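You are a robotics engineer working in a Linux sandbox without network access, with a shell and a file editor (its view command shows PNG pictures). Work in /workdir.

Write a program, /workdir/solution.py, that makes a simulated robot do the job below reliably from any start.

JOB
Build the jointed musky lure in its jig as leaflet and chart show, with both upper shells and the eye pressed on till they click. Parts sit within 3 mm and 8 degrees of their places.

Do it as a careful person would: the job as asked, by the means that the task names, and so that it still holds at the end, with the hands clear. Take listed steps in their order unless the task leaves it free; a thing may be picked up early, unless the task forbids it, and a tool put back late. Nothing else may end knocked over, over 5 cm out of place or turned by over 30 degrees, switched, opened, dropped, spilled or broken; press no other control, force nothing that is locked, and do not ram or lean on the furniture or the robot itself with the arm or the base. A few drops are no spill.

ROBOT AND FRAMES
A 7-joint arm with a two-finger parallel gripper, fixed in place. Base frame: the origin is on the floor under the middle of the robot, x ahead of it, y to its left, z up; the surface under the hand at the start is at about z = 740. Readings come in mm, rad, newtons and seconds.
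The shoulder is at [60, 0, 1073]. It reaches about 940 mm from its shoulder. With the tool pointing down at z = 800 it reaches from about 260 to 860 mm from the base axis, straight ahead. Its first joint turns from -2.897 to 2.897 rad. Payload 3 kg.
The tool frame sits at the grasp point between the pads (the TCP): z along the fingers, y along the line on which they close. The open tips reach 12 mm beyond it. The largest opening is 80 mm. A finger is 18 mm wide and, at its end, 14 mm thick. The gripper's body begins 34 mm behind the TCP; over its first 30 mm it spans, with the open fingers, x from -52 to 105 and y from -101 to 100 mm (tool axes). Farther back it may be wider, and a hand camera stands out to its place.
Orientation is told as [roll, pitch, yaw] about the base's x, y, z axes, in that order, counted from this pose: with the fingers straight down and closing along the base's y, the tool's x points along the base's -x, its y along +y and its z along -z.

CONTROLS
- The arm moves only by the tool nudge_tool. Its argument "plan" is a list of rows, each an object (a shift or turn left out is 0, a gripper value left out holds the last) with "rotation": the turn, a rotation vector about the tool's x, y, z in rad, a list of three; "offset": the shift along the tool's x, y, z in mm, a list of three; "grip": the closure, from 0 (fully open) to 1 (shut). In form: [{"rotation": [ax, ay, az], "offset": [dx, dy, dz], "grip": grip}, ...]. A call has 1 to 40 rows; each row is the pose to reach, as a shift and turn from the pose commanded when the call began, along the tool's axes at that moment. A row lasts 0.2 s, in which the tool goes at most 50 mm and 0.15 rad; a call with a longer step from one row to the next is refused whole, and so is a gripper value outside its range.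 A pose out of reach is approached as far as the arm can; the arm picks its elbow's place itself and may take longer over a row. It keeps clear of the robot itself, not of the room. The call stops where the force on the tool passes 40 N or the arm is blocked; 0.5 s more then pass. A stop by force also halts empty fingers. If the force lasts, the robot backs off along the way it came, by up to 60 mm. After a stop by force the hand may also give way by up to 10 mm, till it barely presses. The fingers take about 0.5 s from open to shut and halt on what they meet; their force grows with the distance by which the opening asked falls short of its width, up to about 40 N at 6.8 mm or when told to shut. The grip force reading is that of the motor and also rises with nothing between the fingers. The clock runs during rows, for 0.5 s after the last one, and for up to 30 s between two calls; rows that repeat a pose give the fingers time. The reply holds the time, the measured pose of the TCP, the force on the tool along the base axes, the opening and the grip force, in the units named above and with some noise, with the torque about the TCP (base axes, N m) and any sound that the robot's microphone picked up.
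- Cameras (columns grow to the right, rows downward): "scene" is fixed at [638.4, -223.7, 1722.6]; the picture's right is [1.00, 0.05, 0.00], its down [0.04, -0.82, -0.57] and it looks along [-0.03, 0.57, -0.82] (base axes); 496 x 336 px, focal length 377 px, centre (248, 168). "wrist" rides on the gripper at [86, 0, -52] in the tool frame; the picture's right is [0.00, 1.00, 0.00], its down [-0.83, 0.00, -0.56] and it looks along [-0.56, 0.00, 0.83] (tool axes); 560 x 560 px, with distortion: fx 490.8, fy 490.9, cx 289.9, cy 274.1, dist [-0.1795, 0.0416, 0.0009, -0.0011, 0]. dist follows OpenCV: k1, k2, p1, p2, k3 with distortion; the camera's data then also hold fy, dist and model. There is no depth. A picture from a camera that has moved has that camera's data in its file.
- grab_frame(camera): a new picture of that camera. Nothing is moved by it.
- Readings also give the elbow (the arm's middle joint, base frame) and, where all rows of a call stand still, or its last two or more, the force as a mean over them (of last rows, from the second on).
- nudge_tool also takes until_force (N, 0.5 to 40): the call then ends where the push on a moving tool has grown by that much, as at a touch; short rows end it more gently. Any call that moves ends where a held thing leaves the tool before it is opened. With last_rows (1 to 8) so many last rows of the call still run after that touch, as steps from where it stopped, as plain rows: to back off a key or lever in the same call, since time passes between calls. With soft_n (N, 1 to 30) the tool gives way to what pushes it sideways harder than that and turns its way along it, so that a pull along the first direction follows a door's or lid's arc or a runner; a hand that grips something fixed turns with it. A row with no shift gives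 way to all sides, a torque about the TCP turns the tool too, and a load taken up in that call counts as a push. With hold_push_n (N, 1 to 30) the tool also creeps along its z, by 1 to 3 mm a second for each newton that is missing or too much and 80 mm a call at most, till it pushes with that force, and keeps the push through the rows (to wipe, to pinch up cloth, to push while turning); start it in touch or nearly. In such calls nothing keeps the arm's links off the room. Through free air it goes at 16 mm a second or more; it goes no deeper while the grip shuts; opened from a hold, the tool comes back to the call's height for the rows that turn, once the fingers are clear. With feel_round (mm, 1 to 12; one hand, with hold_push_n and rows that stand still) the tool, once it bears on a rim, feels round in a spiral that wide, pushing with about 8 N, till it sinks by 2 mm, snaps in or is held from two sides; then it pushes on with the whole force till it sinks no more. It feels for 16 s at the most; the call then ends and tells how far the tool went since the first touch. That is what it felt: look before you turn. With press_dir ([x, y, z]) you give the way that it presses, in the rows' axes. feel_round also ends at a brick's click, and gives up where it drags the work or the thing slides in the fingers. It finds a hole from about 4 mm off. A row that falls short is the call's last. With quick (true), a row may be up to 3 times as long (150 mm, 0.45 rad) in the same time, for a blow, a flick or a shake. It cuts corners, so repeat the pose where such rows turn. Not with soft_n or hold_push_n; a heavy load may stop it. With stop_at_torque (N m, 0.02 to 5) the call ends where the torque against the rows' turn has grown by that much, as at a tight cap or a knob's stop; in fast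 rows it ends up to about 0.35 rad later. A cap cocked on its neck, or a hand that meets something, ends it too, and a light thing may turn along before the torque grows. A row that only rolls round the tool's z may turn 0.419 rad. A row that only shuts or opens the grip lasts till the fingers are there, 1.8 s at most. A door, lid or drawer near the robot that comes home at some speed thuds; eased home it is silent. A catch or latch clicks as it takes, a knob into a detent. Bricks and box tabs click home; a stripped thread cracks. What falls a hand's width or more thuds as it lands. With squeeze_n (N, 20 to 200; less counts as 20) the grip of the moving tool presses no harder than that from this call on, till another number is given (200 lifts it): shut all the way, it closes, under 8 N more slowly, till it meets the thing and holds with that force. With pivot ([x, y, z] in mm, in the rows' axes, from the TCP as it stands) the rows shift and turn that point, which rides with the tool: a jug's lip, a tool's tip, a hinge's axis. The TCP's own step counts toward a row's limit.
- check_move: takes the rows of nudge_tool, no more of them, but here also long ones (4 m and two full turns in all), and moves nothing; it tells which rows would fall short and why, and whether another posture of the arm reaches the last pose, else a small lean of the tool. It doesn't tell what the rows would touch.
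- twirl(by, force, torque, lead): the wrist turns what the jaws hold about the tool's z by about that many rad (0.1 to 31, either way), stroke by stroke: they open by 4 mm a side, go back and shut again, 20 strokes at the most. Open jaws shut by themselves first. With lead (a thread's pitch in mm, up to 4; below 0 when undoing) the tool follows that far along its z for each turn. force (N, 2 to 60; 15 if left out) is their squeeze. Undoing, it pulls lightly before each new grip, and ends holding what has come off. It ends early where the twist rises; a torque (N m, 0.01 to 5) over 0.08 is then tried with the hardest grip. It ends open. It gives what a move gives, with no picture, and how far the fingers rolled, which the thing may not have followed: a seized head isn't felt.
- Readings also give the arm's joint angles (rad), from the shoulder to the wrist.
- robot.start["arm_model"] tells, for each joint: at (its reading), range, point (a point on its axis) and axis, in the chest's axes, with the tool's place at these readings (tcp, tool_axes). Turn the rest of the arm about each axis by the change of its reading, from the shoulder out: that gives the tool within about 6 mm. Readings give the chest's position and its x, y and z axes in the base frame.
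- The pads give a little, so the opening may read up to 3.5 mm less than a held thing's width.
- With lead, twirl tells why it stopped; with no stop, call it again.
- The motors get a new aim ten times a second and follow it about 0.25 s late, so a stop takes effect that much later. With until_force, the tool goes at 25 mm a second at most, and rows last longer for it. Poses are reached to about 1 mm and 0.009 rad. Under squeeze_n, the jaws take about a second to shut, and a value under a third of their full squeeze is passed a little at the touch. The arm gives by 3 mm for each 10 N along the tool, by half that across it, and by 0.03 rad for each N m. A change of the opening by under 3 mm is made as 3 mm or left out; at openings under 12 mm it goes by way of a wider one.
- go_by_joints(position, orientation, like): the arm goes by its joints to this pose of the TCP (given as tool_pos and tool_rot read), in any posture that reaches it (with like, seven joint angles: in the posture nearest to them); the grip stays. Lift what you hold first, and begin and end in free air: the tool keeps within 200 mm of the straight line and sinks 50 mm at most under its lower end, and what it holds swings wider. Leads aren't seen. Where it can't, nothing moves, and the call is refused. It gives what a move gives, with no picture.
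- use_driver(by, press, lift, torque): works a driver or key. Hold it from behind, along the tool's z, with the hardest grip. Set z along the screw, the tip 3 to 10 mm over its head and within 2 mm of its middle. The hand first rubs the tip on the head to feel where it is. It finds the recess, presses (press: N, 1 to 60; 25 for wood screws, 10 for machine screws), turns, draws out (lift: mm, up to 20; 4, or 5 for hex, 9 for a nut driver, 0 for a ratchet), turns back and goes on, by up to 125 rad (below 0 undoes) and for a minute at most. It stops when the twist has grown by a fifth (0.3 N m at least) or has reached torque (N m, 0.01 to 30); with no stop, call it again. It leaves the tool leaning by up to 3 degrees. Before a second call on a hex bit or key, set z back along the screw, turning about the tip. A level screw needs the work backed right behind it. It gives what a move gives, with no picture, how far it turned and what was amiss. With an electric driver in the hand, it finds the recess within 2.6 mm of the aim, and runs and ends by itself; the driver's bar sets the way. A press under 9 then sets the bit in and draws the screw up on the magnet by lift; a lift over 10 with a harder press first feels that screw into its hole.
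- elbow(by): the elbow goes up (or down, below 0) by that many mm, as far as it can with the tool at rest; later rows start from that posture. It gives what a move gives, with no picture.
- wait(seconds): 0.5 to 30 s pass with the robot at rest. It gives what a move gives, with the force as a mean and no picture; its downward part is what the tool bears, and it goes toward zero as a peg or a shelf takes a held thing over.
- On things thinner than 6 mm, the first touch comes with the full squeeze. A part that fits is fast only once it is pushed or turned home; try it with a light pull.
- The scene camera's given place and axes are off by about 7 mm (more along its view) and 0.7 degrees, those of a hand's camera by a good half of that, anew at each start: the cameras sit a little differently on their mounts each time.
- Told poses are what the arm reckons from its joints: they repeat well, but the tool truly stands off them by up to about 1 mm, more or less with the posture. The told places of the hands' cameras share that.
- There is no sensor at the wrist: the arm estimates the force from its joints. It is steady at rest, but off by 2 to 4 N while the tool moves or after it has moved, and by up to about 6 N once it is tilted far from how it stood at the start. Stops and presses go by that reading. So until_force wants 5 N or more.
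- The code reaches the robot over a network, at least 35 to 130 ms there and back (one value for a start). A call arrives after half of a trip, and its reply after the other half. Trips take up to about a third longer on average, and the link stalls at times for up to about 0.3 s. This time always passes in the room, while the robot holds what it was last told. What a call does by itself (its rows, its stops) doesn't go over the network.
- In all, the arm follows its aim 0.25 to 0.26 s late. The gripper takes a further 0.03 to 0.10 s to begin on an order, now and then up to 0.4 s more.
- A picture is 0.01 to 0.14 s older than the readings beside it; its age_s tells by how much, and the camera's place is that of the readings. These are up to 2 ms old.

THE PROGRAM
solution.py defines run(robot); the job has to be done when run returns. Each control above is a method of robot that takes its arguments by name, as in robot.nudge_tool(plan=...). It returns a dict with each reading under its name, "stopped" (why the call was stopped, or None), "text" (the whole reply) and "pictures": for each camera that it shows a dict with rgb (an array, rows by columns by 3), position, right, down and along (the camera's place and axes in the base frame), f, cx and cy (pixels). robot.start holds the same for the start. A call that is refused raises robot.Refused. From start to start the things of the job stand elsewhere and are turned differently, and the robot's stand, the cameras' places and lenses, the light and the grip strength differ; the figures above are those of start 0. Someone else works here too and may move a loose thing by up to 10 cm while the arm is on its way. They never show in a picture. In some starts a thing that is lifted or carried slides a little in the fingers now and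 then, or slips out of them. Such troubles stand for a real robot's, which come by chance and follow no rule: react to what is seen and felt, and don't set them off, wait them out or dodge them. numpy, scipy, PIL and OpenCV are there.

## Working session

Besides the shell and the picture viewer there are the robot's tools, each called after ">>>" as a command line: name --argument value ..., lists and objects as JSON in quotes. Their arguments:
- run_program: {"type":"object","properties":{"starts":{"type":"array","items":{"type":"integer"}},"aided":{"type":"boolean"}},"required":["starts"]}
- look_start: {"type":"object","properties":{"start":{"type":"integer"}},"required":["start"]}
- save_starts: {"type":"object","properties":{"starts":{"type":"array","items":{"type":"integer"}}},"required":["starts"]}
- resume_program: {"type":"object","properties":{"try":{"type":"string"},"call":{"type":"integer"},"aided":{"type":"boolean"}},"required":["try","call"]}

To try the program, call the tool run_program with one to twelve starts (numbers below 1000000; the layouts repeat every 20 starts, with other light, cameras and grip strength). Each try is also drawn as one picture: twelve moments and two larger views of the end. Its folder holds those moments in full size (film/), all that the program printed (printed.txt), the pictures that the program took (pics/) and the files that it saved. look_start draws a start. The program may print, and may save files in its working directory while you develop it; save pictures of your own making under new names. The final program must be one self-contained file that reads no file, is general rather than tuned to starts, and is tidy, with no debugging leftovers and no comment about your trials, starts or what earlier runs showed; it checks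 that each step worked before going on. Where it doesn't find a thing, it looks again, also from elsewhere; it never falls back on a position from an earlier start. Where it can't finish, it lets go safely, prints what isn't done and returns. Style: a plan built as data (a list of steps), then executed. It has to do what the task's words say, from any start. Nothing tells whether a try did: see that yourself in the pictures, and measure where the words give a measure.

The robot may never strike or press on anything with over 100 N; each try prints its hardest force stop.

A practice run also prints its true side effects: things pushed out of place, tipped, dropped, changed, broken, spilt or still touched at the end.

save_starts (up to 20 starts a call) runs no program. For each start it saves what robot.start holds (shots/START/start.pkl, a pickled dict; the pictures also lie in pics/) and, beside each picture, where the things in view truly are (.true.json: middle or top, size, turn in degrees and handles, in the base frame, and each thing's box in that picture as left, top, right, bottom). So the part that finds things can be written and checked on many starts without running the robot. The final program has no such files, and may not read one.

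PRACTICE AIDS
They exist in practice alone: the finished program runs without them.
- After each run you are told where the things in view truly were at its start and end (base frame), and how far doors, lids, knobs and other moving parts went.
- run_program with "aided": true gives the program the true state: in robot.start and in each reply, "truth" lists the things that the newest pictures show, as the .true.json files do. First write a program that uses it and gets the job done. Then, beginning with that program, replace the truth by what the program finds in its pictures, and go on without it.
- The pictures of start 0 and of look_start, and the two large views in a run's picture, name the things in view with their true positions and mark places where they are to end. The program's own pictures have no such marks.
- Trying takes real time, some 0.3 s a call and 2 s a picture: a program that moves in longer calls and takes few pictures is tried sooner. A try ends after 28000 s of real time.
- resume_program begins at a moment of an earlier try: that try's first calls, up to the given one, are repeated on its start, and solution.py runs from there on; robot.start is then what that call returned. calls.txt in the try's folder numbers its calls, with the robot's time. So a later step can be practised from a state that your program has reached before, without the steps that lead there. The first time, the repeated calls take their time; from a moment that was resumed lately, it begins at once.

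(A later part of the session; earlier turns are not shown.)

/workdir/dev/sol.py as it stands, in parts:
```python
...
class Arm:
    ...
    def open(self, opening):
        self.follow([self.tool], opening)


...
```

View /workdir/dev/in34_a.png

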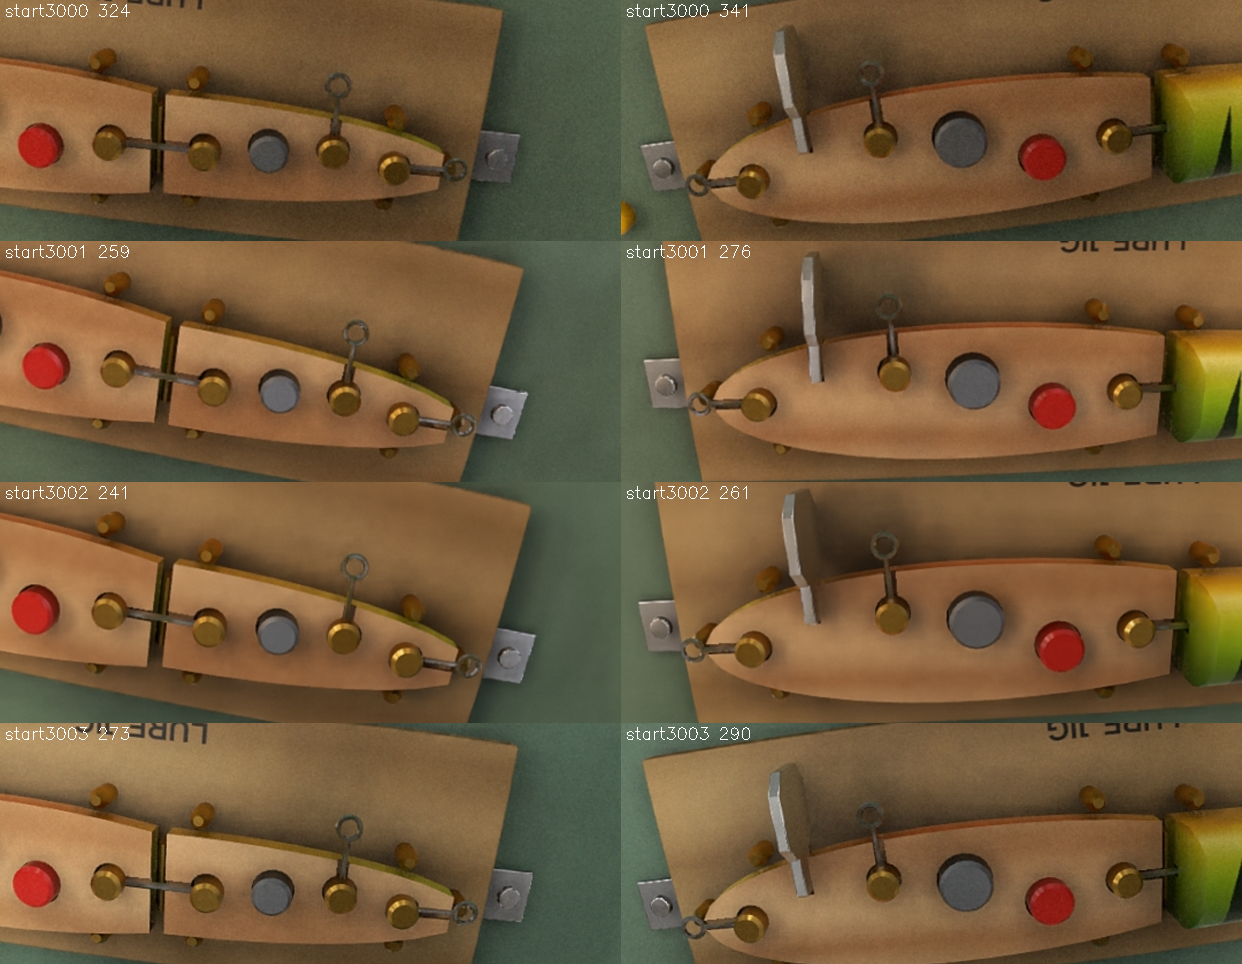

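View /workdir/dev/in34_b.png

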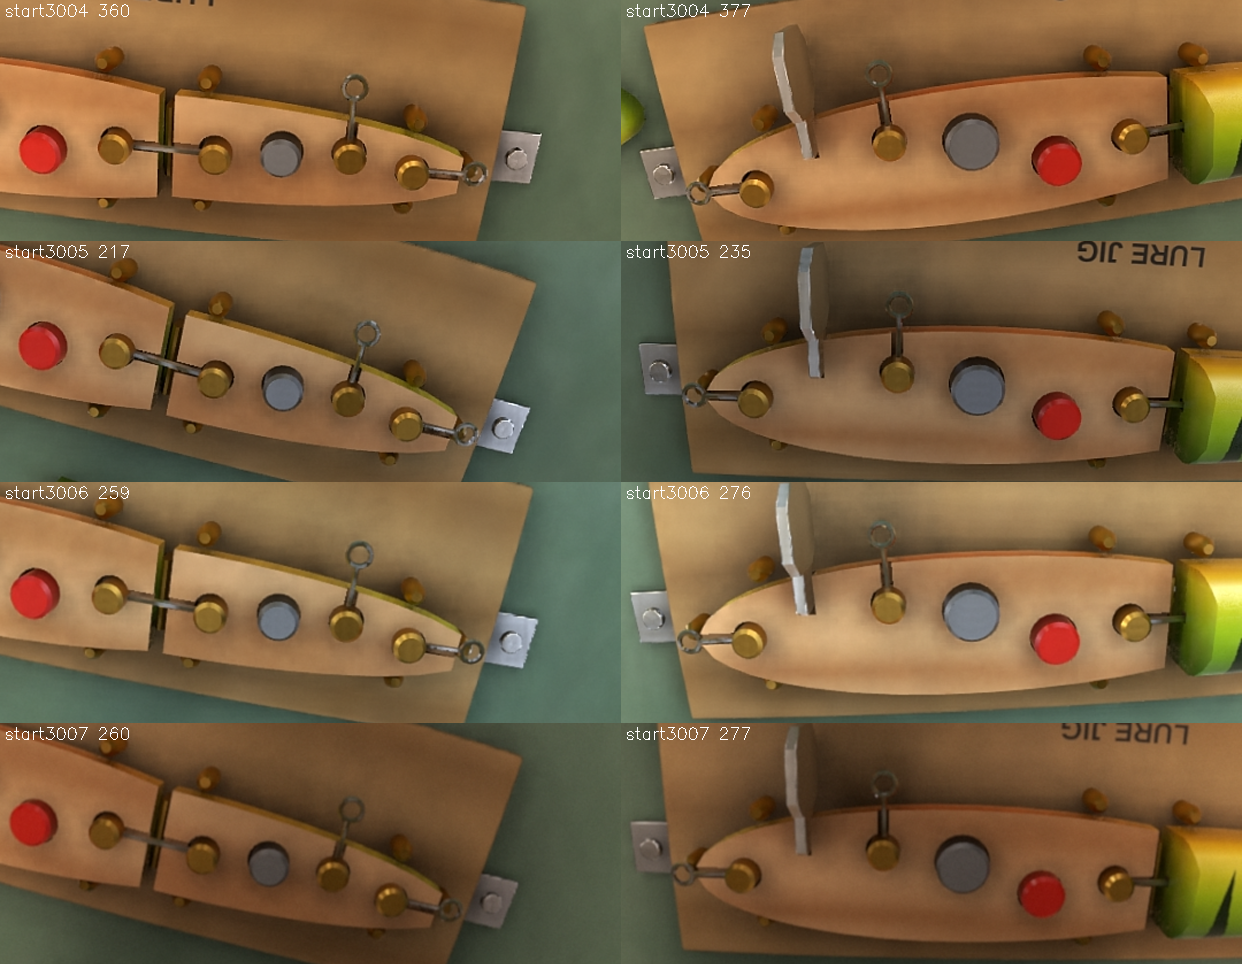

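View /workdir/dev/in34_c.png

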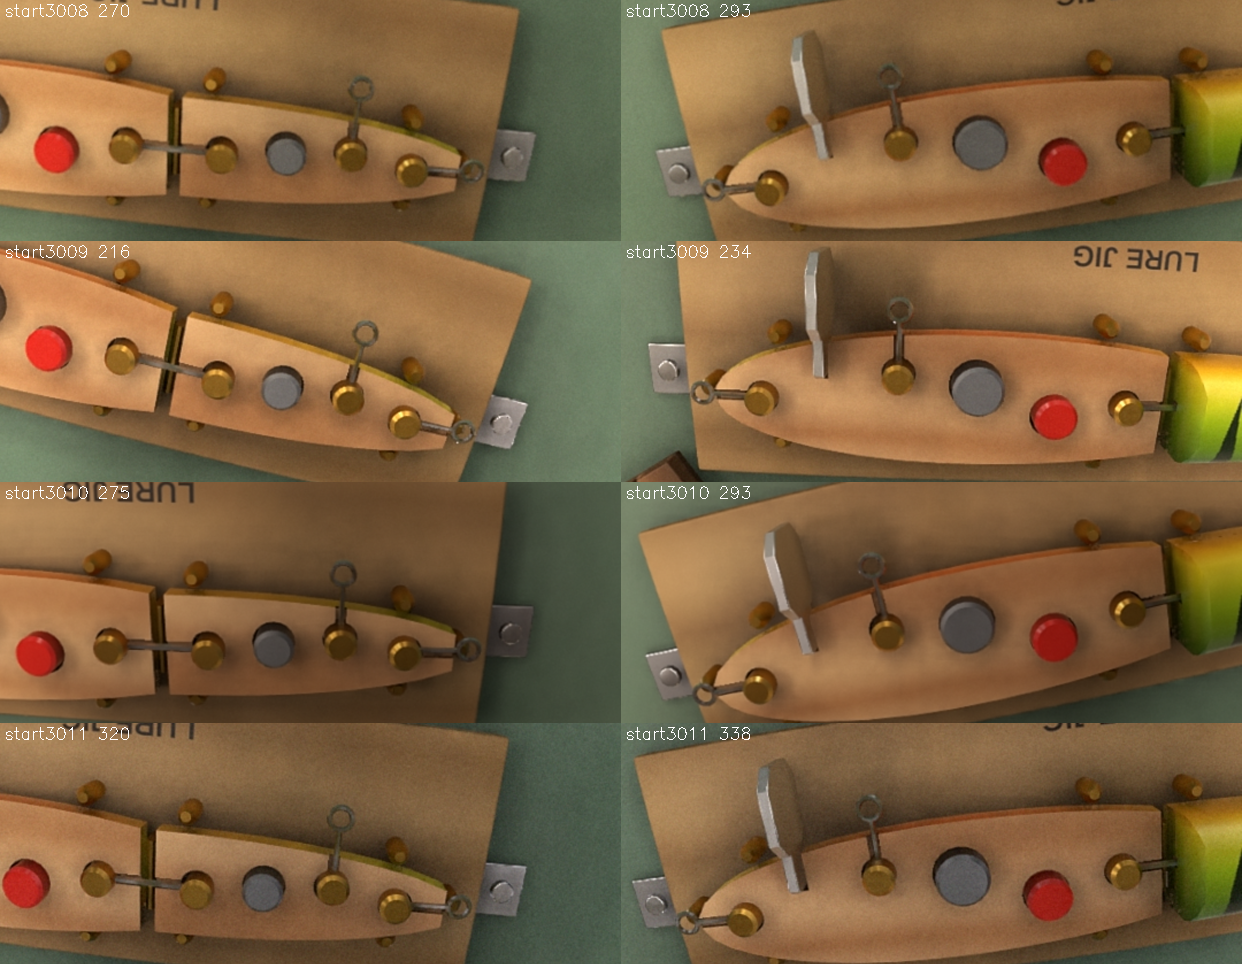

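>>> run_program --starts '[3012,3013,3014,3015,3016,3017,3018,3019]'

```text
start 3012: the program ran to its end; ended at 404 s after 249 calls; force stops 0; side effects: none; picture: runs/035_start3012/film.png
truly, at the start (base frame, mm): lower head shell middle [242.0, 570.0, 749.0], turned 45.0 degrees; lower tail shell middle [380.0, 623.0, 749.0], turned -47.0 degrees; wire hanger middle [307.0, 720.0, 748.0], turned 91.0 degrees; wire hanger middle [380.0, 531.0, 748.0], turned -18.0 degrees; wire hanger middle [434.0, 719.0, 748.0], turned -10.0 degrees; wire hanger middle [343.0, 776.0, 748.0], turned 18.0 degrees; joint link middle [515.0, 610.0, 748.0], turned 154.0 degrees; large ballast slug middle [421.0, 379.0, 748.0], turned 123.0 degrees; small ballast slug middle [830.0, 309.0, 748.0], turned 46.0 degrees; rattle chamber middle [615.0, 472.0, 748.0], turned 118.0 degrees; diving lip middle [754.0, 322.0, 763.0], turned -68.0 degrees; upper head shell middle [805.0, 101.0, 751.0], turned 178.0 degrees; upper tail shell middle [577.0, 228.0, 749.0], turned 131.0 degrees; glass eye middle [744.0, 200.0, 745.0], turned -147.0 degrees
truly, at the end (base frame, mm): lower head shell middle [603.0, 352.0, 761.0], turned -45.0 degrees; lower tail shell middle [496.0, 458.0, 761.0], turned -44.0 degrees; wire hanger middle [599.0, 325.0, 769.0], turned -136.0 degrees; wire hanger middle [461.0, 491.0, 769.0], turned 137.0 degrees; wire hanger middle [477.0, 453.0, 769.0], turned -134.0 degrees; wire hanger middle [662.0, 294.0, 769.0], turned -45.0 degrees; joint link middle [537.0, 418.0, 769.0], turned 133.0 degrees; diving lip middle [613.0, 295.0, 770.0], turned -44.0 degrees; upper head shell middle [603.0, 352.0, 781.0], turned -45.0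 degrees; upper tail shell middle [496.0, 458.0, 779.0], turned -44.0 degrees; glass eye middle [640.0, 316.0, 793.0], turned -131.0 degrees; slotted block middle [750.0, 320.0, 747.0], turned -68.0 degrees; lure chart middle [922.0, 449.0, 873.0], turned -45.0 degrees; leaflet middle [600.0, 806.0, 873.0], turned -52.0 degrees
The lure is built.

start 3013: the program ran to its end; ended at 490 s after 294 calls; force stops 2, the hardest at 46 N; side effects: none; picture: runs/035_start3013/film.png
truly, at the start (base frame, mm): lower head shell middle [392.0, 248.0, 749.0], turned -168.0 degrees; lower tail shell middle [344.0, 684.0, 749.0], turned 140.0 degrees; wire hanger middle [394.0, 568.0, 748.0], turned 99.0 degrees; wire hanger middle [561.0, 528.0, 748.0], turned 2.0 degrees; joint link middle [561.0, 599.0, 748.0], turned 135.0 degrees; large ballast slug middle [694.0, 215.0, 748.0], turned 74.0 degrees; small ballast slug middle [842.0, 60.0, 748.0], turned 30.0 degrees; rattle chamber middle [570.0, 267.0, 748.0], turned 127.0 degrees; diving lip middle [745.0, 427.0, 763.0], turned -8.0 degrees; upper head shell middle [661.0, 57.0, 751.0], turned 141.0 degrees; upper tail shell middle [751.0, 129.0, 749.0], turned 43.0 degrees; glass eye middle [582.0, 209.0, 745.0], turned -134.0 degrees; slotted block middle [744.0, 422.0, 747.0], turned -8.0 degrees
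truly, at the end (base frame, mm): lower head shell middle [604.0, 352.0, 761.0], turned -45.0 degrees; lower tail shell middle [496.0, 458.0, 761.0], turned -44.0 degrees; wire hanger middle [476.0, 453.0, 769.0], turned -132.0 degrees; wire hanger middle [461.0, 491.0, 769.0], turned 137.0 degrees; wire hanger middle [662.0, 293.0, 769.0], turned -45.0 degrees; wire hanger middle [598.0, 325.0, 771.0], turned -139.0 degrees; joint link middle [538.0, 419.0, 769.0], turned 135.0 degrees; diving lip middle [613.0, 295.0, 770.0], turned -45.0 degrees; upper head shell middle [604.0, 352.0, 781.0], turned -46.0 degrees; upper tail shell middle [496.0, 458.0, 779.0], turned -44.0 degrees; glass eye middle [640.0, 314.0, 793.0], turned -123.0 degrees; slotted block middle [744.0, 422.0, 747.0], turned -8.0 degrees; leaflet middle [596.0, 780.0, 873.0], turned -43.0 degrees; lure chart middle [970.0, 445.0, 873.0], turned -37.0 degrees
Trying again: the lower tail shell is not where it was.
The lure is built.

start 3014: the program ran to its end; ended at 429 s after 270 calls; force stops 1, the hardest at 45 N; side effects: none; picture: runs/035_start3014/film.png
truly, at the start (base frame, mm): lower head shell middle [268.0, 620.0, 749.0], turned -44.0 degrees; joint link middle [365.0, 311.0, 748.0], turned 29.0 degrees; large ballast slug middle [444.0, 255.0, 748.0], turned -152.0 degrees; small ballast slug middle [710.0, 229.0, 748.0], turned 81.0 degrees; rattle chamber middle [661.0, 165.0, 748.0], turned -142.0 degrees; diving lip middle [658.0, 441.0, 763.0], turned -29.0 degrees; upper head shell middle [507.0, 148.0, 751.0], turned 162.0 degrees; upper tail shell middle [843.0, 147.0, 749.0], turned -81.0 degrees; glass eye middle [671.0, 27.0, 745.0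], turned 138.0 degrees; slotted block middle [655.0, 436.0, 747.0], turned -29.0 degrees
truly, at the end (base frame, mm): lower head shell middle [568.0, 388.0, 761.0], turned -45.0 degrees; lower tail shell middle [461.0, 494.0, 761.0], turned -44.0 degrees; wire hanger middle [426.0, 526.0, 769.0], turned 137.0 degrees; wire hanger middle [563.0, 361.0, 769.0], turned -135.0 degrees; wire hanger middle [442.0, 489.0, 769.0], turned -134.0 degrees; wire hanger middle [627.0, 329.0, 769.0], turned -46.0 degrees; joint link middle [503.0, 454.0, 769.0], turned -45.0 degrees; diving lip middle [577.0, 331.0, 770.0], turned -46.0 degrees; upper head shell middle [568.0, 388.0, 781.0], turned -45.0 degrees; upper tail shell middle [461.0, 494.0, 779.0], turned -44.0 degrees; glass eye middle [605.0, 351.0, 793.0], turned 169.0 degrees; slotted block middle [655.0, 436.0, 747.0], turned -29.0 degrees; lure chart middle [902.0, 491.0, 873.0], turned -41.0 degrees; leaflet middle [583.0, 837.0, 873.0], turned -52.0 degrees
Trying again: the lower tail shell is not where it was.
The lure is built.

start 3015: the program ran to its end; ended at 491 s after 293 calls; force stops 1, the hardest at 40 N; side effects: none; picture: runs/035_start3015/film.png
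truly, at the start (base frame, mm): lower head shell middle [353.0, 372.0, 749.0], turned -23.0 degrees; lower tail shell middle [249.0, 699.0, 749.0], turned 30.0 degrees; wire hanger middle [618.0, 481.0, 748.0], turned -83.0 degrees; joint link middle [489.0, 649.0, 748.0], turned 47.0 degrees; large ballast slug middle [512.0, 233.0, 748.0], turned 75.0 degrees; small ballast slug middle [710.0, 352.0, 748.0], turned -139.0 degrees; rattle chamber middle [486.0, 313.0, 748.0], turned 126.0 degrees; diving lip middle [679.0, 442.0, 763.0], turned -71.0 degrees; upper head shell middle [592.0, 118.0, 751.0], turned -135.0 degrees; upper tail shell middle [776.0, 183.0, 749.0], turned 35.0 degrees; glass eye middle [713.0, 248.0, 745.0], turned -175.0 degrees
truly, at the end (base frame, mm): lower head shell middle [568.0, 388.0, 761.0], turned -45.0 degrees; lower tail shell middle [461.0, 494.0, 761.0], turned -45.0 degrees; wire hanger middle [562.0, 359.0, 769.0], turned -135.0 degrees; wire hanger middle [441.0, 488.0, 769.0], turned -133.0 degrees; wire hanger middle [426.0, 527.0, 769.0], turned 136.0 degrees; wire hanger middle [625.0, 329.0, 769.0], turned -46.0 degrees; joint link middle [502.0, 453.0, 769.0], turned -46.0 degrees; diving lip middle [577.0, 331.0, 770.0], turned -45.0 degrees; upper head shell middle [568.0, 388.0, 781.0], turned -45.0 degrees; upper tail shell middle [461.0, 494.0, 779.0], turned -45.0 degrees; glass eye middle [604.0, 351.0, 793.0], turned -161.0 degrees; slotted block middle [674.0, 440.0, 747.0], turned -71.0 degrees; leaflet middle [618.0, 825.0, 873.0], turned -34.0 degrees; lure chart middle [938.0, 459.0, 873.0], turned -56.0 degrees
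Trying again: the part has slipped from the fingers.
The lure is built.

start 3016: the program ran to its end; ended at 425 s after 275 calls; force stops 0; side effects: none; picture: runs/035_start3016/film.png
truly, at the start (base frame, mm): lower head shell middle [243.0, 474.0, 749.0], turned -19.0 degrees; lower tail shell middle [244.0, 745.0, 749.0], turned -126.0 degrees; wire hanger middle [634.0, 572.0, 748.0], turned -148.0 degrees; wire hanger middle [494.0, 557.0, 748.0], turned -105.0 degrees; wire hanger middle [543.0, 532.0, 748.0], turned -115.0 degrees; joint link middle [586.0, 477.0, 748.0], turned 144.0 degrees; large ballast slug middle [638.0, 498.0, 748.0], turned 116.0 degrees; small ballast slug middle [930.0, 153.0, 748.0], turned -10.0 degrees; rattle chamber middle [724.0, 223.0, 748.0], turned -6.0 degrees; diving lip middle [682.0, 430.0, 763.0], turned -63.0 degrees; upper head shell middle [629.0, 132.0, 751.0], turned 179.0 degrees; upper tail shell middle [826.0, 184.0, 749.0], turned 12.0 degrees; glass eye middle [752.0, -13.0, 745.0], turned 160.0 degrees; slotted block middle [678.0, 427.0, 747.0], turned -63.0 degrees
truly, at the end (base frame, mm): lower head shell middle [603.0, 352.0, 761.0], turned -45.0 degrees; lower tail shell middle [497.0, 459.0, 761.0], turned -45.0 degrees; wire hanger middle [598.0, 325.0, 769.0], turned -133.0 degrees; wire hanger middle [662.0, 294.0, 769.0], turned -44.0 degrees; wire hanger middle [478.0, 454.0, 769.0], turned -132.0 degrees; wire hanger middle [462.0, 492.0, 769.0], turned 136.0 degrees; joint link middle [538.0, 419.0, 769.0], turned 135.0 degrees; diving lip middle [612.0, 296.0, 770.0], turned -44.0 degrees; upper head shell middle [603.0, 352.0, 781.0], turned -45.0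 degrees; upper tail shell middle [497.0, 459.0, 779.0], turned -45.0 degrees; glass eye middle [640.0, 315.0, 793.0], turned -173.0 degrees; slotted block middle [678.0, 427.0, 747.0], turned -63.0 degrees; leaflet middle [626.0, 802.0, 873.0], turned -48.0 degrees
Trying again: the wire hanger has slid in the fingers.
The lure is built.

start 3017: the program ran to its end; ended at 497 s after 290 calls; force stops 0; side effects: none; picture: runs/035_start3017/film.png
truly, at the start (base frame, mm): lower head shell middle [314.0, 569.0, 749.0], turned -45.0 degrees; lower tail shell middle [453.0, 613.0, 749.0], turned -74.0 degrees; wire hanger middle [205.0, 469.0, 748.0], turned -59.0 degrees; joint link middle [311.0, 340.0, 748.0], turned 92.0 degrees; large ballast slug middle [421.0, 316.0, 748.0], turned -122.0 degrees; small ballast slug middle [522.0, 276.0, 748.0], turned -4.0 degrees; rattle chamber middle [605.0, 526.0, 748.0], turned 123.0 degrees; diving lip middle [749.0, 359.0, 763.0], turned -26.0 degrees; upper head shell middle [754.0, -32.0, 751.0], turned 131.0 degrees; upper tail shell middle [936.0, 125.0, 749.0], turned 118.0 degrees; glass eye middle [464.0, 231.0, 745.0], turned 143.0 degrees
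truly, at the end (base frame, mm): lower head shell middle [603.0, 353.0, 761.0], turned -45.0 degrees; lower tail shell middle [496.0, 458.0, 761.0], turned -45.0 degrees; wire hanger middle [598.0, 324.0, 769.0], turned -132.0 degrees; wire hanger middle [662.0, 295.0, 769.0], turned -45.0 degrees; wire hanger middle [462.0, 491.0, 769.0], turned 136.0 degrees; wire hanger middle [476.0, 453.0, 769.0], turned -134.0 degrees; joint link middle [537.0, 418.0, 769.0], turned -47.0 degrees; diving lip middle [613.0, 296.0, 770.0], turned -45.0 degrees; upper head shell middle [603.0, 353.0, 781.0], turned -44.0 degrees; upper tail shell middle [496.0, 458.0, 779.0], turned -44.0 degrees; glass eye middle [640.0, 316.0, 793.0], turned 144.0 degrees; slotted block middle [747.0, 355.0, 747.0], turned -26.0 degrees; leaflet middle [654.0, 757.0, 873.0], turned -37.0 degrees; lure chart middle [963.0, 372.0, 873.0], turned -49.0 degrees
Trying again: the part has slipped from the fingers.
Trying again: there was no room to take the upper tail shell.
The lure is built.

start 3018: the program ran to its end; ended at 1516 s after 555 calls; force stops 0; side effects: none; picture: runs/035_start3018/film.png
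truly, at the start (base frame, mm): lower head shell middle [112.0, 501.0, 749.0], turned -105.0 degrees; lower tail shell middle [314.0, 692.0, 749.0], turned 121.0 degrees; wire hanger middle [567.0, 464.0, 748.0], turned 131.0 degrees; wire hanger middle [218.0, 746.0, 748.0], turned 36.0 degrees; wire hanger middle [449.0, 664.0, 748.0], turned -43.0 degrees; joint link middle [394.0, 391.0, 748.0], turned -123.0 degrees; large ballast slug middle [490.0, 323.0, 748.0], turned 60.0 degrees; small ballast slug middle [557.0, 291.0, 748.0], turned 44.0 degrees; rattle chamber middle [592.0, 500.0, 748.0], turned -67.0 degrees; diving lip middle [661.0, 457.0, 763.0], turned -54.0 degrees; upper head shell middle [694.0, 209.0, 751.0], turned -43.0 degrees; upper tail shell middle [737.0, 317.0, 749.0], turned -86.0 degrees; glass eye middle [611.0, 117.0, 745.0], turned -160.0 degrees
truly, at the end (base frame, mm): lower head shell middle [533.0, 423.0, 761.0], turned -45.0 degrees; lower tail shell middle [426.0, 529.0, 761.0], turned -45.0 degrees; wire hanger middle [528.0, 394.0, 769.0], turned -135.0 degrees; wire hanger middle [591.0, 365.0, 769.0], turned -45.0 degrees; wire hanger middle [406.0, 524.0, 769.0], turned -135.0 degrees; wire hanger middle [392.0, 562.0, 769.0], turned 136.0 degrees; joint link middle [467.0, 489.0, 769.0], turned 134.0 degrees; large ballast slug middle [518.0, 428.0, 769.0], turned 74.0 degrees; small ballast slug middle [434.0, 518.0, 769.0], turned 90.0 degrees; rattle chamber middle [506.0, 458.0, 769.0], turned -51.0 degrees; diving lip middle [543.0, 366.0, 770.0], turned -45.0 degrees; upper head shell middle [693.0, 206.0, 751.0], turned -43.0 degrees; upper tail shell middle [780.0, 186.0, 749.0], turned -58.0 degrees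; glass eye middle [611.0, 117.0, 745.0], turned -160.0 degrees; slotted block middle [657.0, 454.0, 747.0], turned -54.0 degrees; leaflet middle [502.0, 872.0, 873.0], turned -44.0 degrees
Trying again: the lower head shell is not where it was.
Trying again: the part has slipped from the fingers.
Trying again: the upper tail shell is not in the fingers.
Trying again: the upper tail shell is not where it was.
Trying again: the upper tail shell is not where it was.
Trying again: the upper tail shell is not where it was.
Trying again: the upper tail shell is not where it was.
Trying again: the upper tail shell is not where it was.
Trying again: the upper tail shell is not where it was.
Trying again: the upper tail shell is not where it was.
Trying again: the upper tail shell is not where it was.
Trying again: the upper tail shell is not where it was.
Trying again: the upper tail shell is not where it was.
Trying again: the upper tail shell is not in the fingers.
Trying again: the upper tail shell is not in the fingers.
Trying again: the upper tail shell is not in the fingers.
Trying again: the upper tail shell is not where it was.
Trying again: the upper tail shell is not in the fingers.
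Trying again: there was no room to take the upper tail shell.
Stopped: the upper tail shell is not to be seen. Not done: upper tail shell, upper head shell, glass eye.

start 3019: the program ran to its end; ended at 587 s after 366 calls; force stops 0; side effects: none; picture: runs/035_start3019/film.png
truly, at the start (base frame, mm): lower head shell middle [197.0, 537.0, 749.0], turned 47.0 degrees; lower tail shell middle [362.0, 721.0, 749.0], turned 43.0 degrees; wire hanger middle [286.0, 808.0, 748.0], turned 5.0 degrees; wire hanger middle [199.0, 689.0, 748.0], turned 153.0 degrees; wire hanger middle [463.0, 575.0, 748.0], turned -10.0 degrees; joint link middle [380.0, 426.0, 748.0], turned -111.0 degrees; large ballast slug middle [837.0, 109.0, 748.0], turned 12.0 degrees; small ballast slug middle [735.0, 271.0, 748.0], turned 11.0 degrees; rattle chamber middle [501.0, 661.0, 748.0], turned -3.0 degrees; diving lip middle [650.0, 453.0, 763.0], turned -53.0 degrees; upper head shell middle [576.0, 177.0, 751.0], turned 145.0 degrees; upper tail shell middle [776.0, 359.0, 749.0], turned 128.0 degrees; glass eye middle [710.0, 411.0, 745.0], turned 134.0 degrees
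truly, at the end (base frame, mm): lower head shell middle [532.0, 423.0, 761.0], turned -44.0 degrees; lower tail shell middle [426.0, 529.0, 761.0], turned -46.0 degrees; wire hanger middle [528.0, 395.0, 769.0], turned -136.0 degrees; wire hanger middle [591.0, 366.0, 769.0], turned -43.0 degrees; wire hanger middle [392.0, 563.0, 769.0], turned 134.0 degrees; wire hanger middle [406.0, 524.0, 769.0], turned -134.0 degrees; joint link middle [466.0, 488.0, 769.0], turned 133.0 degrees; diving lip middle [542.0, 366.0, 770.0], turned -44.0 degrees; upper head shell middle [532.0, 423.0, 781.0], turned -44.0 degrees; upper tail shell middle [426.0, 529.0, 779.0], turned -45.0 degrees; glass eye middle [570.0, 387.0, 793.0], turned 119.0 degrees; slotted block middle [646.0, 449.0, 747.0], turned -53.0 degrees; leaflet middle [550.0, 866.0, 873.0], turned -41.0 degrees; lure chart middle [901.0, 519.0, 873.0], turned -30.0 degrees
Trying again: the part has slipped from the fingers.
Trying again: the part has slipped from the fingers.
Trying again: the part has slipped from the fingers.
The lure is built.
```

```bash
cd /workdir; python3 - <<'EOF'
import glob,json,numpy as np
fs=sorted(glob.glob('runs/034_start3004/pics/*_wrist.json'))
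for f in fs:
    j=json.load(open(f)); p=np.array(j['position']); a=np.array(j['along']); hit=p+a*(748-p[2])/a[2]
    d=np.hypot(*(p[:2]-[577,819]))
    if d<300 and p[2]<1000: print(f[-14:-11],p,a.round(2),hit[:2].round(),round(d))
EOF
sed -n 1,118p src/5_room.py
```

```text
029 [486.5 700.9 863.3] [-0.53 -0.18 -0.83] [412. 676.] 149
033 [486.2 701.8 808.4] [-0.53 -0.18 -0.83] [447. 689.] 148
047 [535.4 542.7 932.7] [-0.44  0.27 -0.85] [440. 602.] 279
050 [540.4 655.4 932.9] [-0.46 -0.24 -0.85] [440. 602.] 168
053 [493.3 558.6 865.7] [-0.48  0.35 -0.81] [424. 610.] 274
240 [568.5 640.8 870.7] [-0.55 -0.12 -0.83] [487. 622.] 178
246 [391.5 683.4 932.1] [ 0.43 -0.3  -0.85] [484. 620.] 230
252 [584.  669.2 932.3] [-0.47 -0.23 -0.85] [484. 620.] 150
276 [365.7 629.8 931.7] [-0.4  -0.33 -0.85] [279. 559.] 284
# ---------------------------------------------------------------- room for the hand, and grasps

def surface(shape, spacing=2.5):
    """Points on the top of each body of a shape, its edge included."""
    points = []
    for body in shape.bodies:
        hull = cv2.convexHull(body[:, :2].astype(np.float32))
        low, high = body[:, :2].min(0), body[:, :2].max(0)
        grid = np.stack(np.meshgrid(*(np.arange(a, b, 2 * spacing) for a, b in zip(low, high))), -1).reshape(-1, 2)
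        inner = [p for p in grid if cv2.pointPolygonTest(hull, tuple(p), False) > 0]
        flat = np.vstack([dotted(np.vstack([hull[:, 0], hull[:1, 0]]), spacing)] + inner)
        points.append(np.c_[flat, np.full(len(flat), body[:, 2].max())])
    return np.vstack(points)


def dotted(line, spacing):
    run = np.r_[0, np.cumsum(norm(np.diff(line, axis=0), axis=1))]
    at = np.linspace(0, run[-1], int(run[-1] / spacing) + 2)
    return np.array([np.interp(at, run, a) for a in line.T]).T


SURFACES = {name: surface(shape) for name, shape in SHAPES.items()}
WIRES = {'wire hanger': np.vstack([dotted(l, 2) for l in HANGER_WIRE.lines]) + [0, 0, 1],
         'joint link': np.vstack([dotted(l, 2) for l in wire(-12, 12).lines]) + [0, 0, 1]}
NO_POINTS = np.zeros((0, 3))
BOARDS_LEAN = 0.5


def solid(things):
    """Points on the upper sides of things."""
    points = [NO_POINTS]
    for thing in things:
        sides = thing.shape.bodies if tilt_of(thing.pose) > 0.2 else []
        points.append(apply(thing.pose, np.vstack([SURFACES[thing.name], WIRES.get(thing.name, NO_POINTS), *sides])))
    return np.vstack(points)


def find_walls(chart, views, things):
    """Points on the leaflet and the chart, which stand behind the parts and lean back."""
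    standing = (chart.seen & ~chart.table & ~chart.shade(things, views, 8)).astype(np.uint8)
    standing = cv2.morphologyEx(cv2.morphologyEx(standing, cv2.MORPH_CLOSE, disc(2)), cv2.MORPH_OPEN, disc(16))
    radii, points = np.arange(600.0, 1100.0, 2), [NO_POINTS]
    for azimuth in np.arange(-PI, PI, 0.008):
        hits = radii[lookup(standing, chart.cells(polar(azimuth, radii, radii).T), cv2.INTER_NEAREST) > 0]
        points += [polar(azimuth, foot + BOARDS_LEAN * h, TABLE + h) for foot in hits[:1] for h in range(8, 260, 14)]
    return np.vstack(points)


def fingertip_height(T, opening):
    return T[2, 3] + TIP * T[2, 2] - 9 * abs(T[2, 0]) - (opening / 2 + 14) * abs(T[2, 1])


def clearance(T, opening, points):
    """The room beside the fingers and the hand's body, among the points that they don't pass over."""
    high = points[:, 2] > fingertip_height(T, opening) - 0.3
    x, y, z = apply(inv(T), points).T
    fingers = np.maximum(abs(x) - 9, abs(y) - opening / 2 - 14 - np.clip(-4 - z, 0, 32))
    body = np.minimum(np.maximum(abs(x) - 52, abs(y) - 101), np.maximum(abs(x - 55) - 55, abs(y) - 55))
    behind = z < -30 - np.clip((x - 74) / 1.4, 0, 22) - np.clip((-44 - x) / 0.7, 0, 10)
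    return min(fingers[high & (z < TIP + 0.3)].min(initial=99), body[behind].min(initial=99))


HAND_CORNERS = np.array([[-51, 0, -44], [105, 0, -56], [0, 101, -34], [0, -101, -34]], float)


@dataclass
class Grasp:
    tool: np.ndarray      # the tool's pose in the part's frame
    width: float
    opening: float
    cost: float = 0.0
    direct: bool = True   # whether the part can go straight to its place in this grasp


def make_grasp(name, spot, tip, yaw, pitch, margin=2.5):
    """The middle of the fingertips' edge at `tip` above a spot of the part; None if they don't fit.

    The shut fingers keep `margin` away from a wire; below 0, they may push it aside by so much.
    """
    T = tool_pose((*spot, tip), yaw, pitch) @ pose((0, 0, -TIP))
    top = SURFACES[name]
    x, y, z = apply(inv(T), np.vstack([top, top * [1, 1, 0] + [0, 0, tip]])).T
    pinched = y[(abs(x) < 9) & (z < TIP + 4)]
    width = np.ptp(pinched)
    if width > 70:
        return None
    T = T @ pose((0, (pinched.min() + pinched.max()) / 2, 0))
    opening = min(80.0, width + (22 if width > 30 else 16))
    wires = WIRES.get(name, NO_POINTS)
    wires = wires[abs(apply(inv(T), wires)[:, 1]) > width / 2 - margin]
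    if clearance(T, opening, wires + [0, 0, 1.2]) < 1:
        return None
    over_ring = clearance(T, opening, wires[wires[:, 0] > 20] + [0, 0, 4]) < 0
    return Grasp(T, width, opening, 6 * abs(pitch) + 3 * over_ring)


def tilted_tip(tip, pitch):
    """The height for the middle of the fingertips' edge that leaves its low corner at `tip`."""
    return tip + 9 * abs(np.sin(pitch))


ALONG, ACROSS = [0.0, PI], [PI / 2, -PI / 2]

# Where a part is taken to be set in: the spot, the fingertips' height and the hand's yaws on it.
HOLDS = {
    'lower tail shell': ((8, 0), 4.0, ALONG),
    'lower head shell': ((-12, 0), 4.0, ALONG),
    'upper tail shell': ((8, 0), 2.5, ALONG),
    'upper head shell': ((-10, 0), 2.5, ALONG),
    'joint link': ((0, 0), 10.2, ACROSS),
    'wire hanger': ((0, 0), 11.4, np.radians([s * a for a in (8, 25, 42, 53, 65, 90, 115, 127, 138, 155, 172) for s in (1, -1)])),
    'rattle chamber': ((0, 0), 10.0, ALL_ROUND),
    'small slug': ((0, 0), 10.0, ALL_ROUND),
    'large slug': ((0, 0), 10.0, ALL_ROUND),
    'glass eye': ((0, 0), 3.0, ALL_ROUND),
    'diving lip': ((0, -7), 24.0, ACROSS),
}
```

```bash
cd /workdir
python3 - <<'EOF'
import glob,json,numpy as np
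fs=sorted(glob.glob('runs/035_start3018/pics/*_wrist.json'),key=lambda f:int(f.split('/')[-1].split('_')[0]))
out=[]
for f in fs:
    n=int(f.split('/')[-1].split('_')[0])
    if n<255 or n>420: continue
    j=json.load(open(f)); p=np.array(j['position']); a=np.array(j['along']); hit=p+a*(748-p[2])/a[2]
    out.append(f'{n}:z{p[2]:.0f}>{hit[0]:.0f},{hit[1]:.0f}')
print(' '.join(out))
EOF
```

```text
259:z833>634,436 262:z873>538,361 271:z899>532,377 273:z970>422,520 275:z861>739,299 279:z806>741,262 285:z1025>651,372 287:z918>670,383 289:z932>671,385 291:z933>670,383 293:z932>669,384 296:z929>763,232 298:z915>762,233 300:z929>762,229 302:z929>765,231 305:z815>759,240 312:z1026>736,173 314:z933>781,184 316:z918>782,183 318:z933>782,185 321:z933>780,184 324:z814>780,187 327:z1026>736,174 329:z939>779,182 331:z925>784,182 333:z938>782,188 335:z939>774,186 338:z815>780,186 341:z1026>736,174 343:z940>779,180 345:z925>784,183 347:z939>783,188 349:z939>773,185 352:z815>775,200 355:z1026>736,174 357:z940>780,181 359:z925>785,181 361:z938>781,189 363:z939>774,186 366:z815>780,186 369:z1025>736,174 371:z939>779,181 373:z925>783,183 375:z938>783,187 377:z938>774,185 380:z814>775,200 383:z1026>737,174 385:z939>778,180 387:z926>784,183 389:z938>782,187 391:z939>774,187 394:z814>775,198 397:z1025>736,174 399:z939>778,181 401:z925>785,183 403:z940>783,187 405:z939>773,186 408:z814>781,185 411:z1026>736,174 413:z938>779,181 415:z925>785,181 417:z938>782,188 419:z939>775,185
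```

View /workdir/runs/035_start3018/film.png

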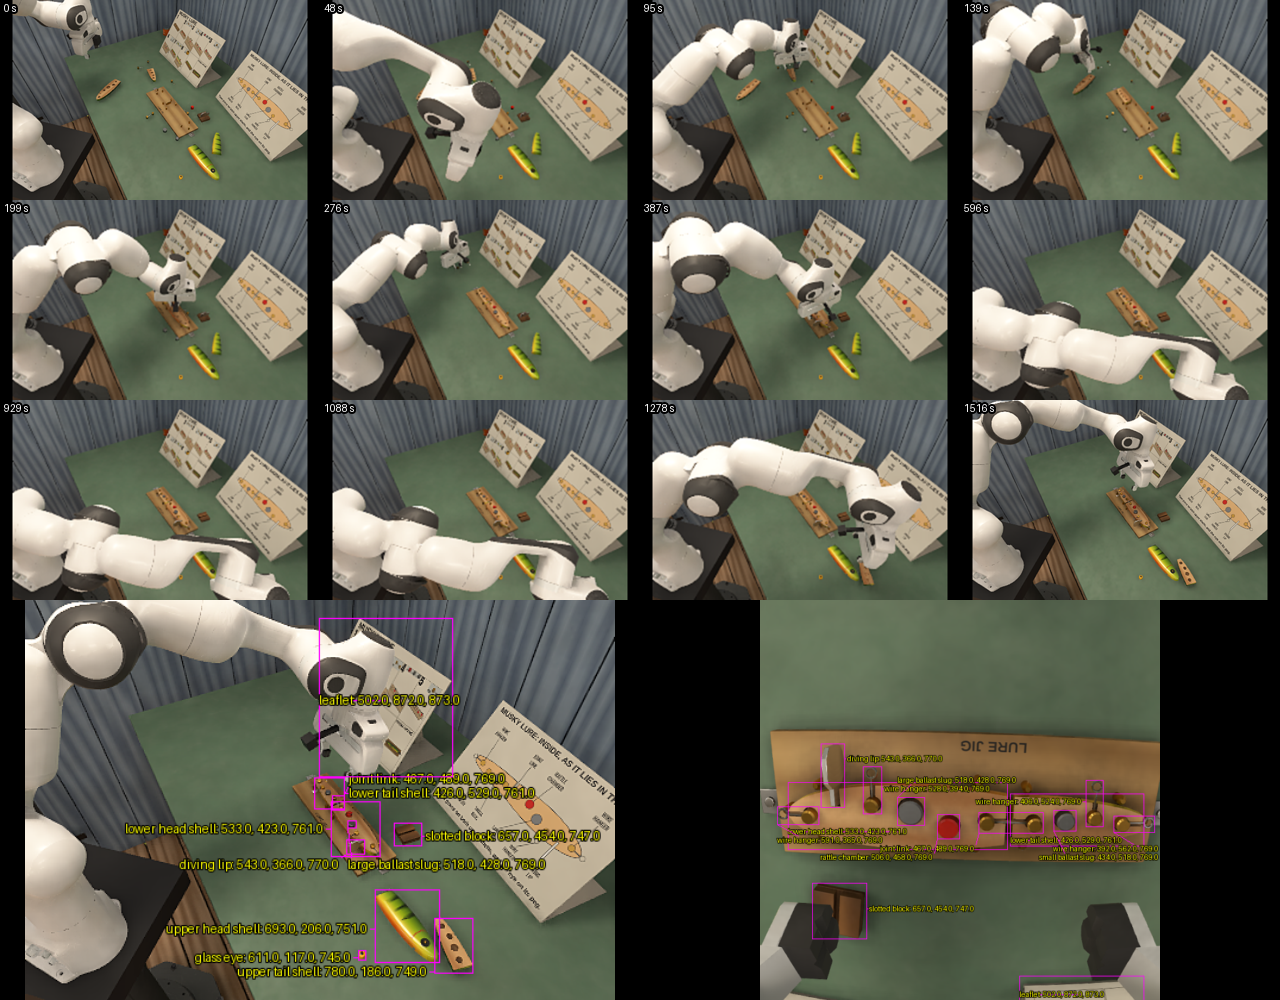

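```bash
cd /workdir/dev; python3 - <<'EOF'
import cv2,numpy as np
ims=[]
for n in (275,279,285,296,305,312,314,324):
    im=cv2.imread(f'../runs/035_start3018/pics/{n:03d}_wrist.png')[::-1,::-1]; im=cv2.resize(im,(310,310),interpolation=cv2.INTER_AREA); cv2.putText(im,str(n),(4,16),0,.6,(255,255,255),1); ims.append(im)
cv2.imwrite('b3018.png',np.vstack([np.hstack(ims[:4]),np.hstack(ims[4:])]))
EOF
sed -n 268,312p ../runs/035_start3018/calls.txt | tr '\n' ';'; sed -n 134,290p ../src/5_room.py
```

```text
268 491.5 s nudge_tool;269 492.5 s nudge_tool;270 493.6 s nudge_tool;271 495.0 s nudge_tool;272 499.1 s nudge_tool;273 499.2 s grab_frame;274 503.8 s nudge_tool;275 503.9 s grab_frame;276 508.0 s nudge_tool;277 508.1 s grab_frame;278 510.8 s nudge_tool;279 511.0 s grab_frame;280 515.9 s nudge_tool;281 516.0 s grab_frame;282 546.1 s nudge_tool;283 546.3 s grab_frame;284 547.8 s nudge_tool;285 552.2 s nudge_tool;286 552.4 s grab_frame;287 556.7 s nudge_tool;288 556.9 s grab_frame;289 561.0 s nudge_tool;290 561.1 s grab_frame;291 563.8 s nudge_tool;292 563.9 s grab_frame;293 568.8 s nudge_tool;294 569.0 s grab_frame;295 595.7 s nudge_tool;296 595.8 s grab_frame;297 597.3 s nudge_tool;298 601.8 s nudge_tool;299 601.9 s grab_frame;300 606.3 s nudge_tool;301 606.5 s grab_frame;302 610.5 s nudge_tool;303 610.7 s grab_frame;304 613.3 s nudge_tool;305 613.5 s grab_frame;306 618.4 s nudge_tool;307 618.5 s grab_frame;308 647.1 s nudge_tool;309 647.3 s grab_frame;310 648.8 s nudge_tool;311 653.3 s nudge_tool;312 653.4 s grab_frame;

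def fetching_holds(name):
    """Spots along a part, the hand's yaws on it, and costs. A shell turns into line as long as both pads meet its sides."""
    if 'shell' not in name:
        return [(x, yaw, abs(x) / 25) for x in ((-19, 19) if name == 'joint link' else (0,)) for yaw in ALL_ROUND]
    outline, holds = HEAD if 'head' in name else TAIL, []
    for x, yaw in product(np.linspace(-0.72, 0.72, 9) * outline[0][-1], ALL_ROUND):
        askew = np.arcsin(abs(np.sin(yaw)))
        if askew < 1.1 and abs(x) + np.interp(x, *outline) * np.tan(askew) + 9 / np.cos(askew) < outline[0][-1] + 2:
            holds.append((x, yaw, abs(x) / 25 + 6 * askew))
    return holds


@cache
def fetching_grasps(name):
    """Grasps that only serve to bring a part to where it can be taken well."""
    if name == 'diving lip':
        return [replace(grasp, direct=False) for grasp in direct_grasps(name)]
    grasps = []
    pitches = np.radians([0, 10, -10, 15, -15, 20, -20, 25, -25, 30, -30, 35, 40])
    for (x, yaw, cost), pitch in product(fetching_holds(name), pitches):
        for tip in [tilted_tip(2.0, pitch)] + [11.2 + abs(pitch)] * (name in SEATED):
            grasp = make_grasp(name, (x, 0), tip, yaw, pitch, margin=-1)
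            if grasp and grasp.cost + cost < 9:
                grasp = replace(grasp, cost=grasp.cost + cost + (tip > 10), direct=False)
                grasps += [grasp, narrowed(grasp)]
    return grasps


def pinch_lines(thing):
    """Where opposite faces of a part can be pinched, in its frame: a point, a direction, the width and a cost."""
    x, y, z = np.eye(3)
    if 'shell' in thing.name:
        outline, height = HEAD if 'head' in thing.name else TAIL, 4 if 'upper' in thing.name else SEAM - 4
        spots = np.linspace(0.9, -0.6, 7) * outline[0][0]
        return [((at, 0, height), y, 2 * np.interp(at, *outline), abs(at) / 40) for at in spots]
    if thing.name == 'diving lip':
        upper = 1.5 * np.sign(thing.pose[2, 0])
        return ([((upper, 0, h), y, 48, 0) for h in (14.5, 18, 21.5)] + [((upper, -8, 18), z, 36, 0)]
                + [((0, at, h), x, 4, 0) for at, h in ((-7, 8), (-7, 28), (-15, 18), (15, 18))])
    if thing.name == 'joint link':
        return [((0, 0, 8), x, 50, 0)] + [((at, 0, 8), *line, 1) for at in (-19, 19) for line in ((y, 12), (z, 16))]
    width = np.ptp(thing.shape.bodies[0][:, 0])
    flat = np.arctan2(*thing.pose[2, 1::-1]) + PI / 2
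    heights = (4,) if thing.name == 'glass eye' else (4.5, 8, 11.5)
    lines = [((0, 0, h), level(yaw=flat + turn)[:3, 0], width, 0) for turn in ALL_ROUND[:12:2] for h in heights]
    if thing.name != 'glass eye':
        lines.append(((0, 0, 8), z, 16, 0))
    return lines + [((12, 0, 8), x, 36, 1)] * (thing.name == 'wire hanger')


RIGHTING_PITCHES = (-0.59, -0.45, -0.3, -0.15, 0, 0.25, 0.5, 0.74, 0.92)
PAD_SPOTS = list(product((-5.5, 0, 5.5), (8.5, 6, 3))) + [(-7.2, 10.2), (0, 10), (7.2, 10.2)]


def righting_grasps(thing):
    """Pinches on a part as it lies, costed by how safely it can be stood up from them."""
    own, grasps = apply(thing.pose, np.vstack(thing.shape.bodies + [WIRES.get(thing.name, NO_POINTS)])), []
    for (point, direction, width, cost), side in product(pinch_lines(thing), (1, -1)):
        axis, opening = side * thing.pose[:3, :3] @ direction, min(80, width + 16)
        slope, yaw = np.arcsin(np.clip(axis[2], -1, 1)), np.arctan2(-axis[0], axis[1])
        rolls = {round(slope - np.clip(slope, -lean, lean), 2) for lean in (0, 0.3, 0.6)}
        for roll, pitch, (aside, depth) in product(rolls, RIGHTING_PITCHES, PAD_SPOTS):
            T = tool_pose(apply(thing.pose, point), yaw, 0, roll) @ pose(turn=(0, pitch, 0)) @ pose((aside, 0, -depth))
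            if abs(roll) > 0.6 or fingertip_height(T, opening) < TABLE + 0.7:
                continue
            _, y, z = apply(inv(T), own).T
            if clearance(T, opening, own[(abs(y) > width / 2 + 3) | (z < -25)]) > 1:
                tool = inv(thing.pose) @ T
                doubt = 8 * abs(slope - roll) + 4 / (9 - abs(aside)) + 4 / (TIP - depth)
                grasp = Grasp(tool, width, opening, cost + doubt + standing(thing.name, tool)[0], direct=False)
                grasps += [grasp, narrowed(grasp)]
    return grasps


STANDING_POSES = np.array([tool_pose((0, 0, 0), 0, pitch) for pitch in np.radians(np.arange(-34, 81))])
TOPPLING_TILTS = {'diving lip': 0.1, 'wire hanger': 0.28}


def standing(name, tool):
    """How to stand a part on the table with the tool so on it: the risk, and both poses over the spot."""
    tools = STANDING_POSES
    parts = np.concatenate([tools @ inv(T @ tool) for T in (np.eye(4), FLIPS.get(name, np.eye(4)))])
    foot = (parts[:, 2, :3] @ np.vstack(SHAPES[name].bodies).T).min(1) + parts[:, 2, 3]
    hand = np.minimum((tools[:, 2, :3] @ HAND_CORNERS.T).min(1) - 3, TIP * tools[:, 2, 2] - 9 * abs(tools[:, 2, 0]) - 1)
    hand, tilt = np.tile(hand, 2), tilt_of(parts)
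    drop = np.maximum(foot - hand, 0)
    topples = 1 - np.exp(-((tilt + drop / 100) / TOPPLING_TILTS.get(name, 0.5)) ** 2)
    overturns = 1 / (1 + np.exp((1.8 - tilt) / 0.06))
    falls = tilt if 'shell' in name else np.minimum(tilt, abs(tilt - PI / 2))
    risk = 12 * (topples + overturns) + 5 * falls + drop / 5 + 2 * np.tile(abs(tools[:, 2, 0]), 2)
    best = risk.argmin()
    over = level(*-parts[best, :2, 3], -min(foot[best], hand[best]))
    return risk[best], over @ tools[best % len(tools)], level(yaw=yaw_of(parts[best]))


def indirect_grasps(thing):
    tilt = tilt_of(thing.pose)
    return (fetching_grasps(thing.part) if tilt < 0.45 else []) + (righting_grasps(thing) if thing.fallen else [])


def narrowed(grasp):
    return replace(grasp, opening=grasp.width + 7, cost=grasp.cost + 1.5)


def cost_of(T, opening, points):
    """How badly a tool pose suits the arm and fits among the points; infinite if it doesn't."""
    cost = strain(T)
    if cost == np.inf or apply(T, HAND_CORNERS)[:, 2].min() < TABLE + 2.5 or fingertip_height(T, opening) < TABLE + 0.7:
        return np.inf
    room = clearance(T, opening, points)
    return np.inf if room < 1 else cost + max(0, 8 - room) ** 2 / 10


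def top_spots(thing):
    """Points on top of a part on which the fingertips can bear, the middle first, and the top's normals there."""
    own, faces = thing.shape.bodies[0], ConvexHull(thing.bodies()[0]).equations
    faces = faces[faces[:, 2] > 0.01]
    offsets = np.array(list(product(steps_within(3) * np.ptp(own[:, 0]) / 7.5, (0, 8, -8), [0])))
    flat = apply(thing.pose, (own.min(0) + own.max(0)) / 2 + offsets[:None if 'shell' in thing.name else 1])[:, :2]
    heights = -(flat @ faces[:, :2].T + faces[:, 3]) / faces[:, 2]
    return np.c_[flat, heights.min(1)], faces[heights.argmin(1), :3]


def best_drag(thing, points, tried):
    """The pose of shut fingers on top of a part, and the move that draws it into the open; None if there is none.

    The pads' edge takes a part along better than the flat fingertips do, and it slides off a top that falls ahead of it.
    """
    in_the_way = cKDTree(points[points[:, 2] > thing.bodies()[0][:, 2].min() + 1.5, :2].tolist() + [SHOULDER[:2]])
    own, (spots, normals) = solid([thing])[:, :2], top_spots(thing)

    def badness(move):
        room = [min(in_the_way.query(own + share * move[:2])[0].min(), 25) for share in np.linspace(0.15, 1, 6)]
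        return max(0, norm((spots[0] + move - SHOULDER)[:2]) - 760) / 4 + norm(move) / 25 - np.mean(room) - 3 * min(room)

    def cost(T):
        repeats = sum(apart(T, old) < 15 and angle_between(T, old) < 0.5 for old in tried)
        return cost_of(raised(T, -1), 0, points) + apart(T, pose(spots[0])) / 20 + 3 * abs(abs(T[2, 0]) - 0.35) + 3 * repeats

    touches = [(0, 0), (0, 7), (0, -7), (0.35, 9), (0.7, 9), (-0.3, -9), (-0.55, -9)]
    choices = list(product(range(len(spots)), ALL_ROUND, touches, (0, 11, -11)))
    poses = [tool_pose(spots[i], yaw, pitch) @ pose((x, y, -TIP)) for i, yaw, (pitch, x), y in choices]
    costs = np.array([cost(T) + abs(choice[3]) / 8 for T, choice in zip(poses, choices)])
    for move in sorted((length * level(yaw=yaw)[:3, 0] for length in (50, 90) for yaw in ALL_ROUND), key=badness)[:12]:
        fall = np.maximum(normals @ move / norm(move), 0)[[choice[0] for choice in choices]]
        for i in np.argsort(costs + 15 * fall)[:min(60, np.isfinite(costs).sum())]:
            if all(cost_of(pose(share * move) @ raised(poses[i], -1), 0, points) < np.inf for share in (0.3, 0.6, 1)):
                return poses[i], move
    return None


def near(points, T, radius=190):
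    return points[norm(points[:, :2] - T[:2, 3], axis=1) < radius]
```

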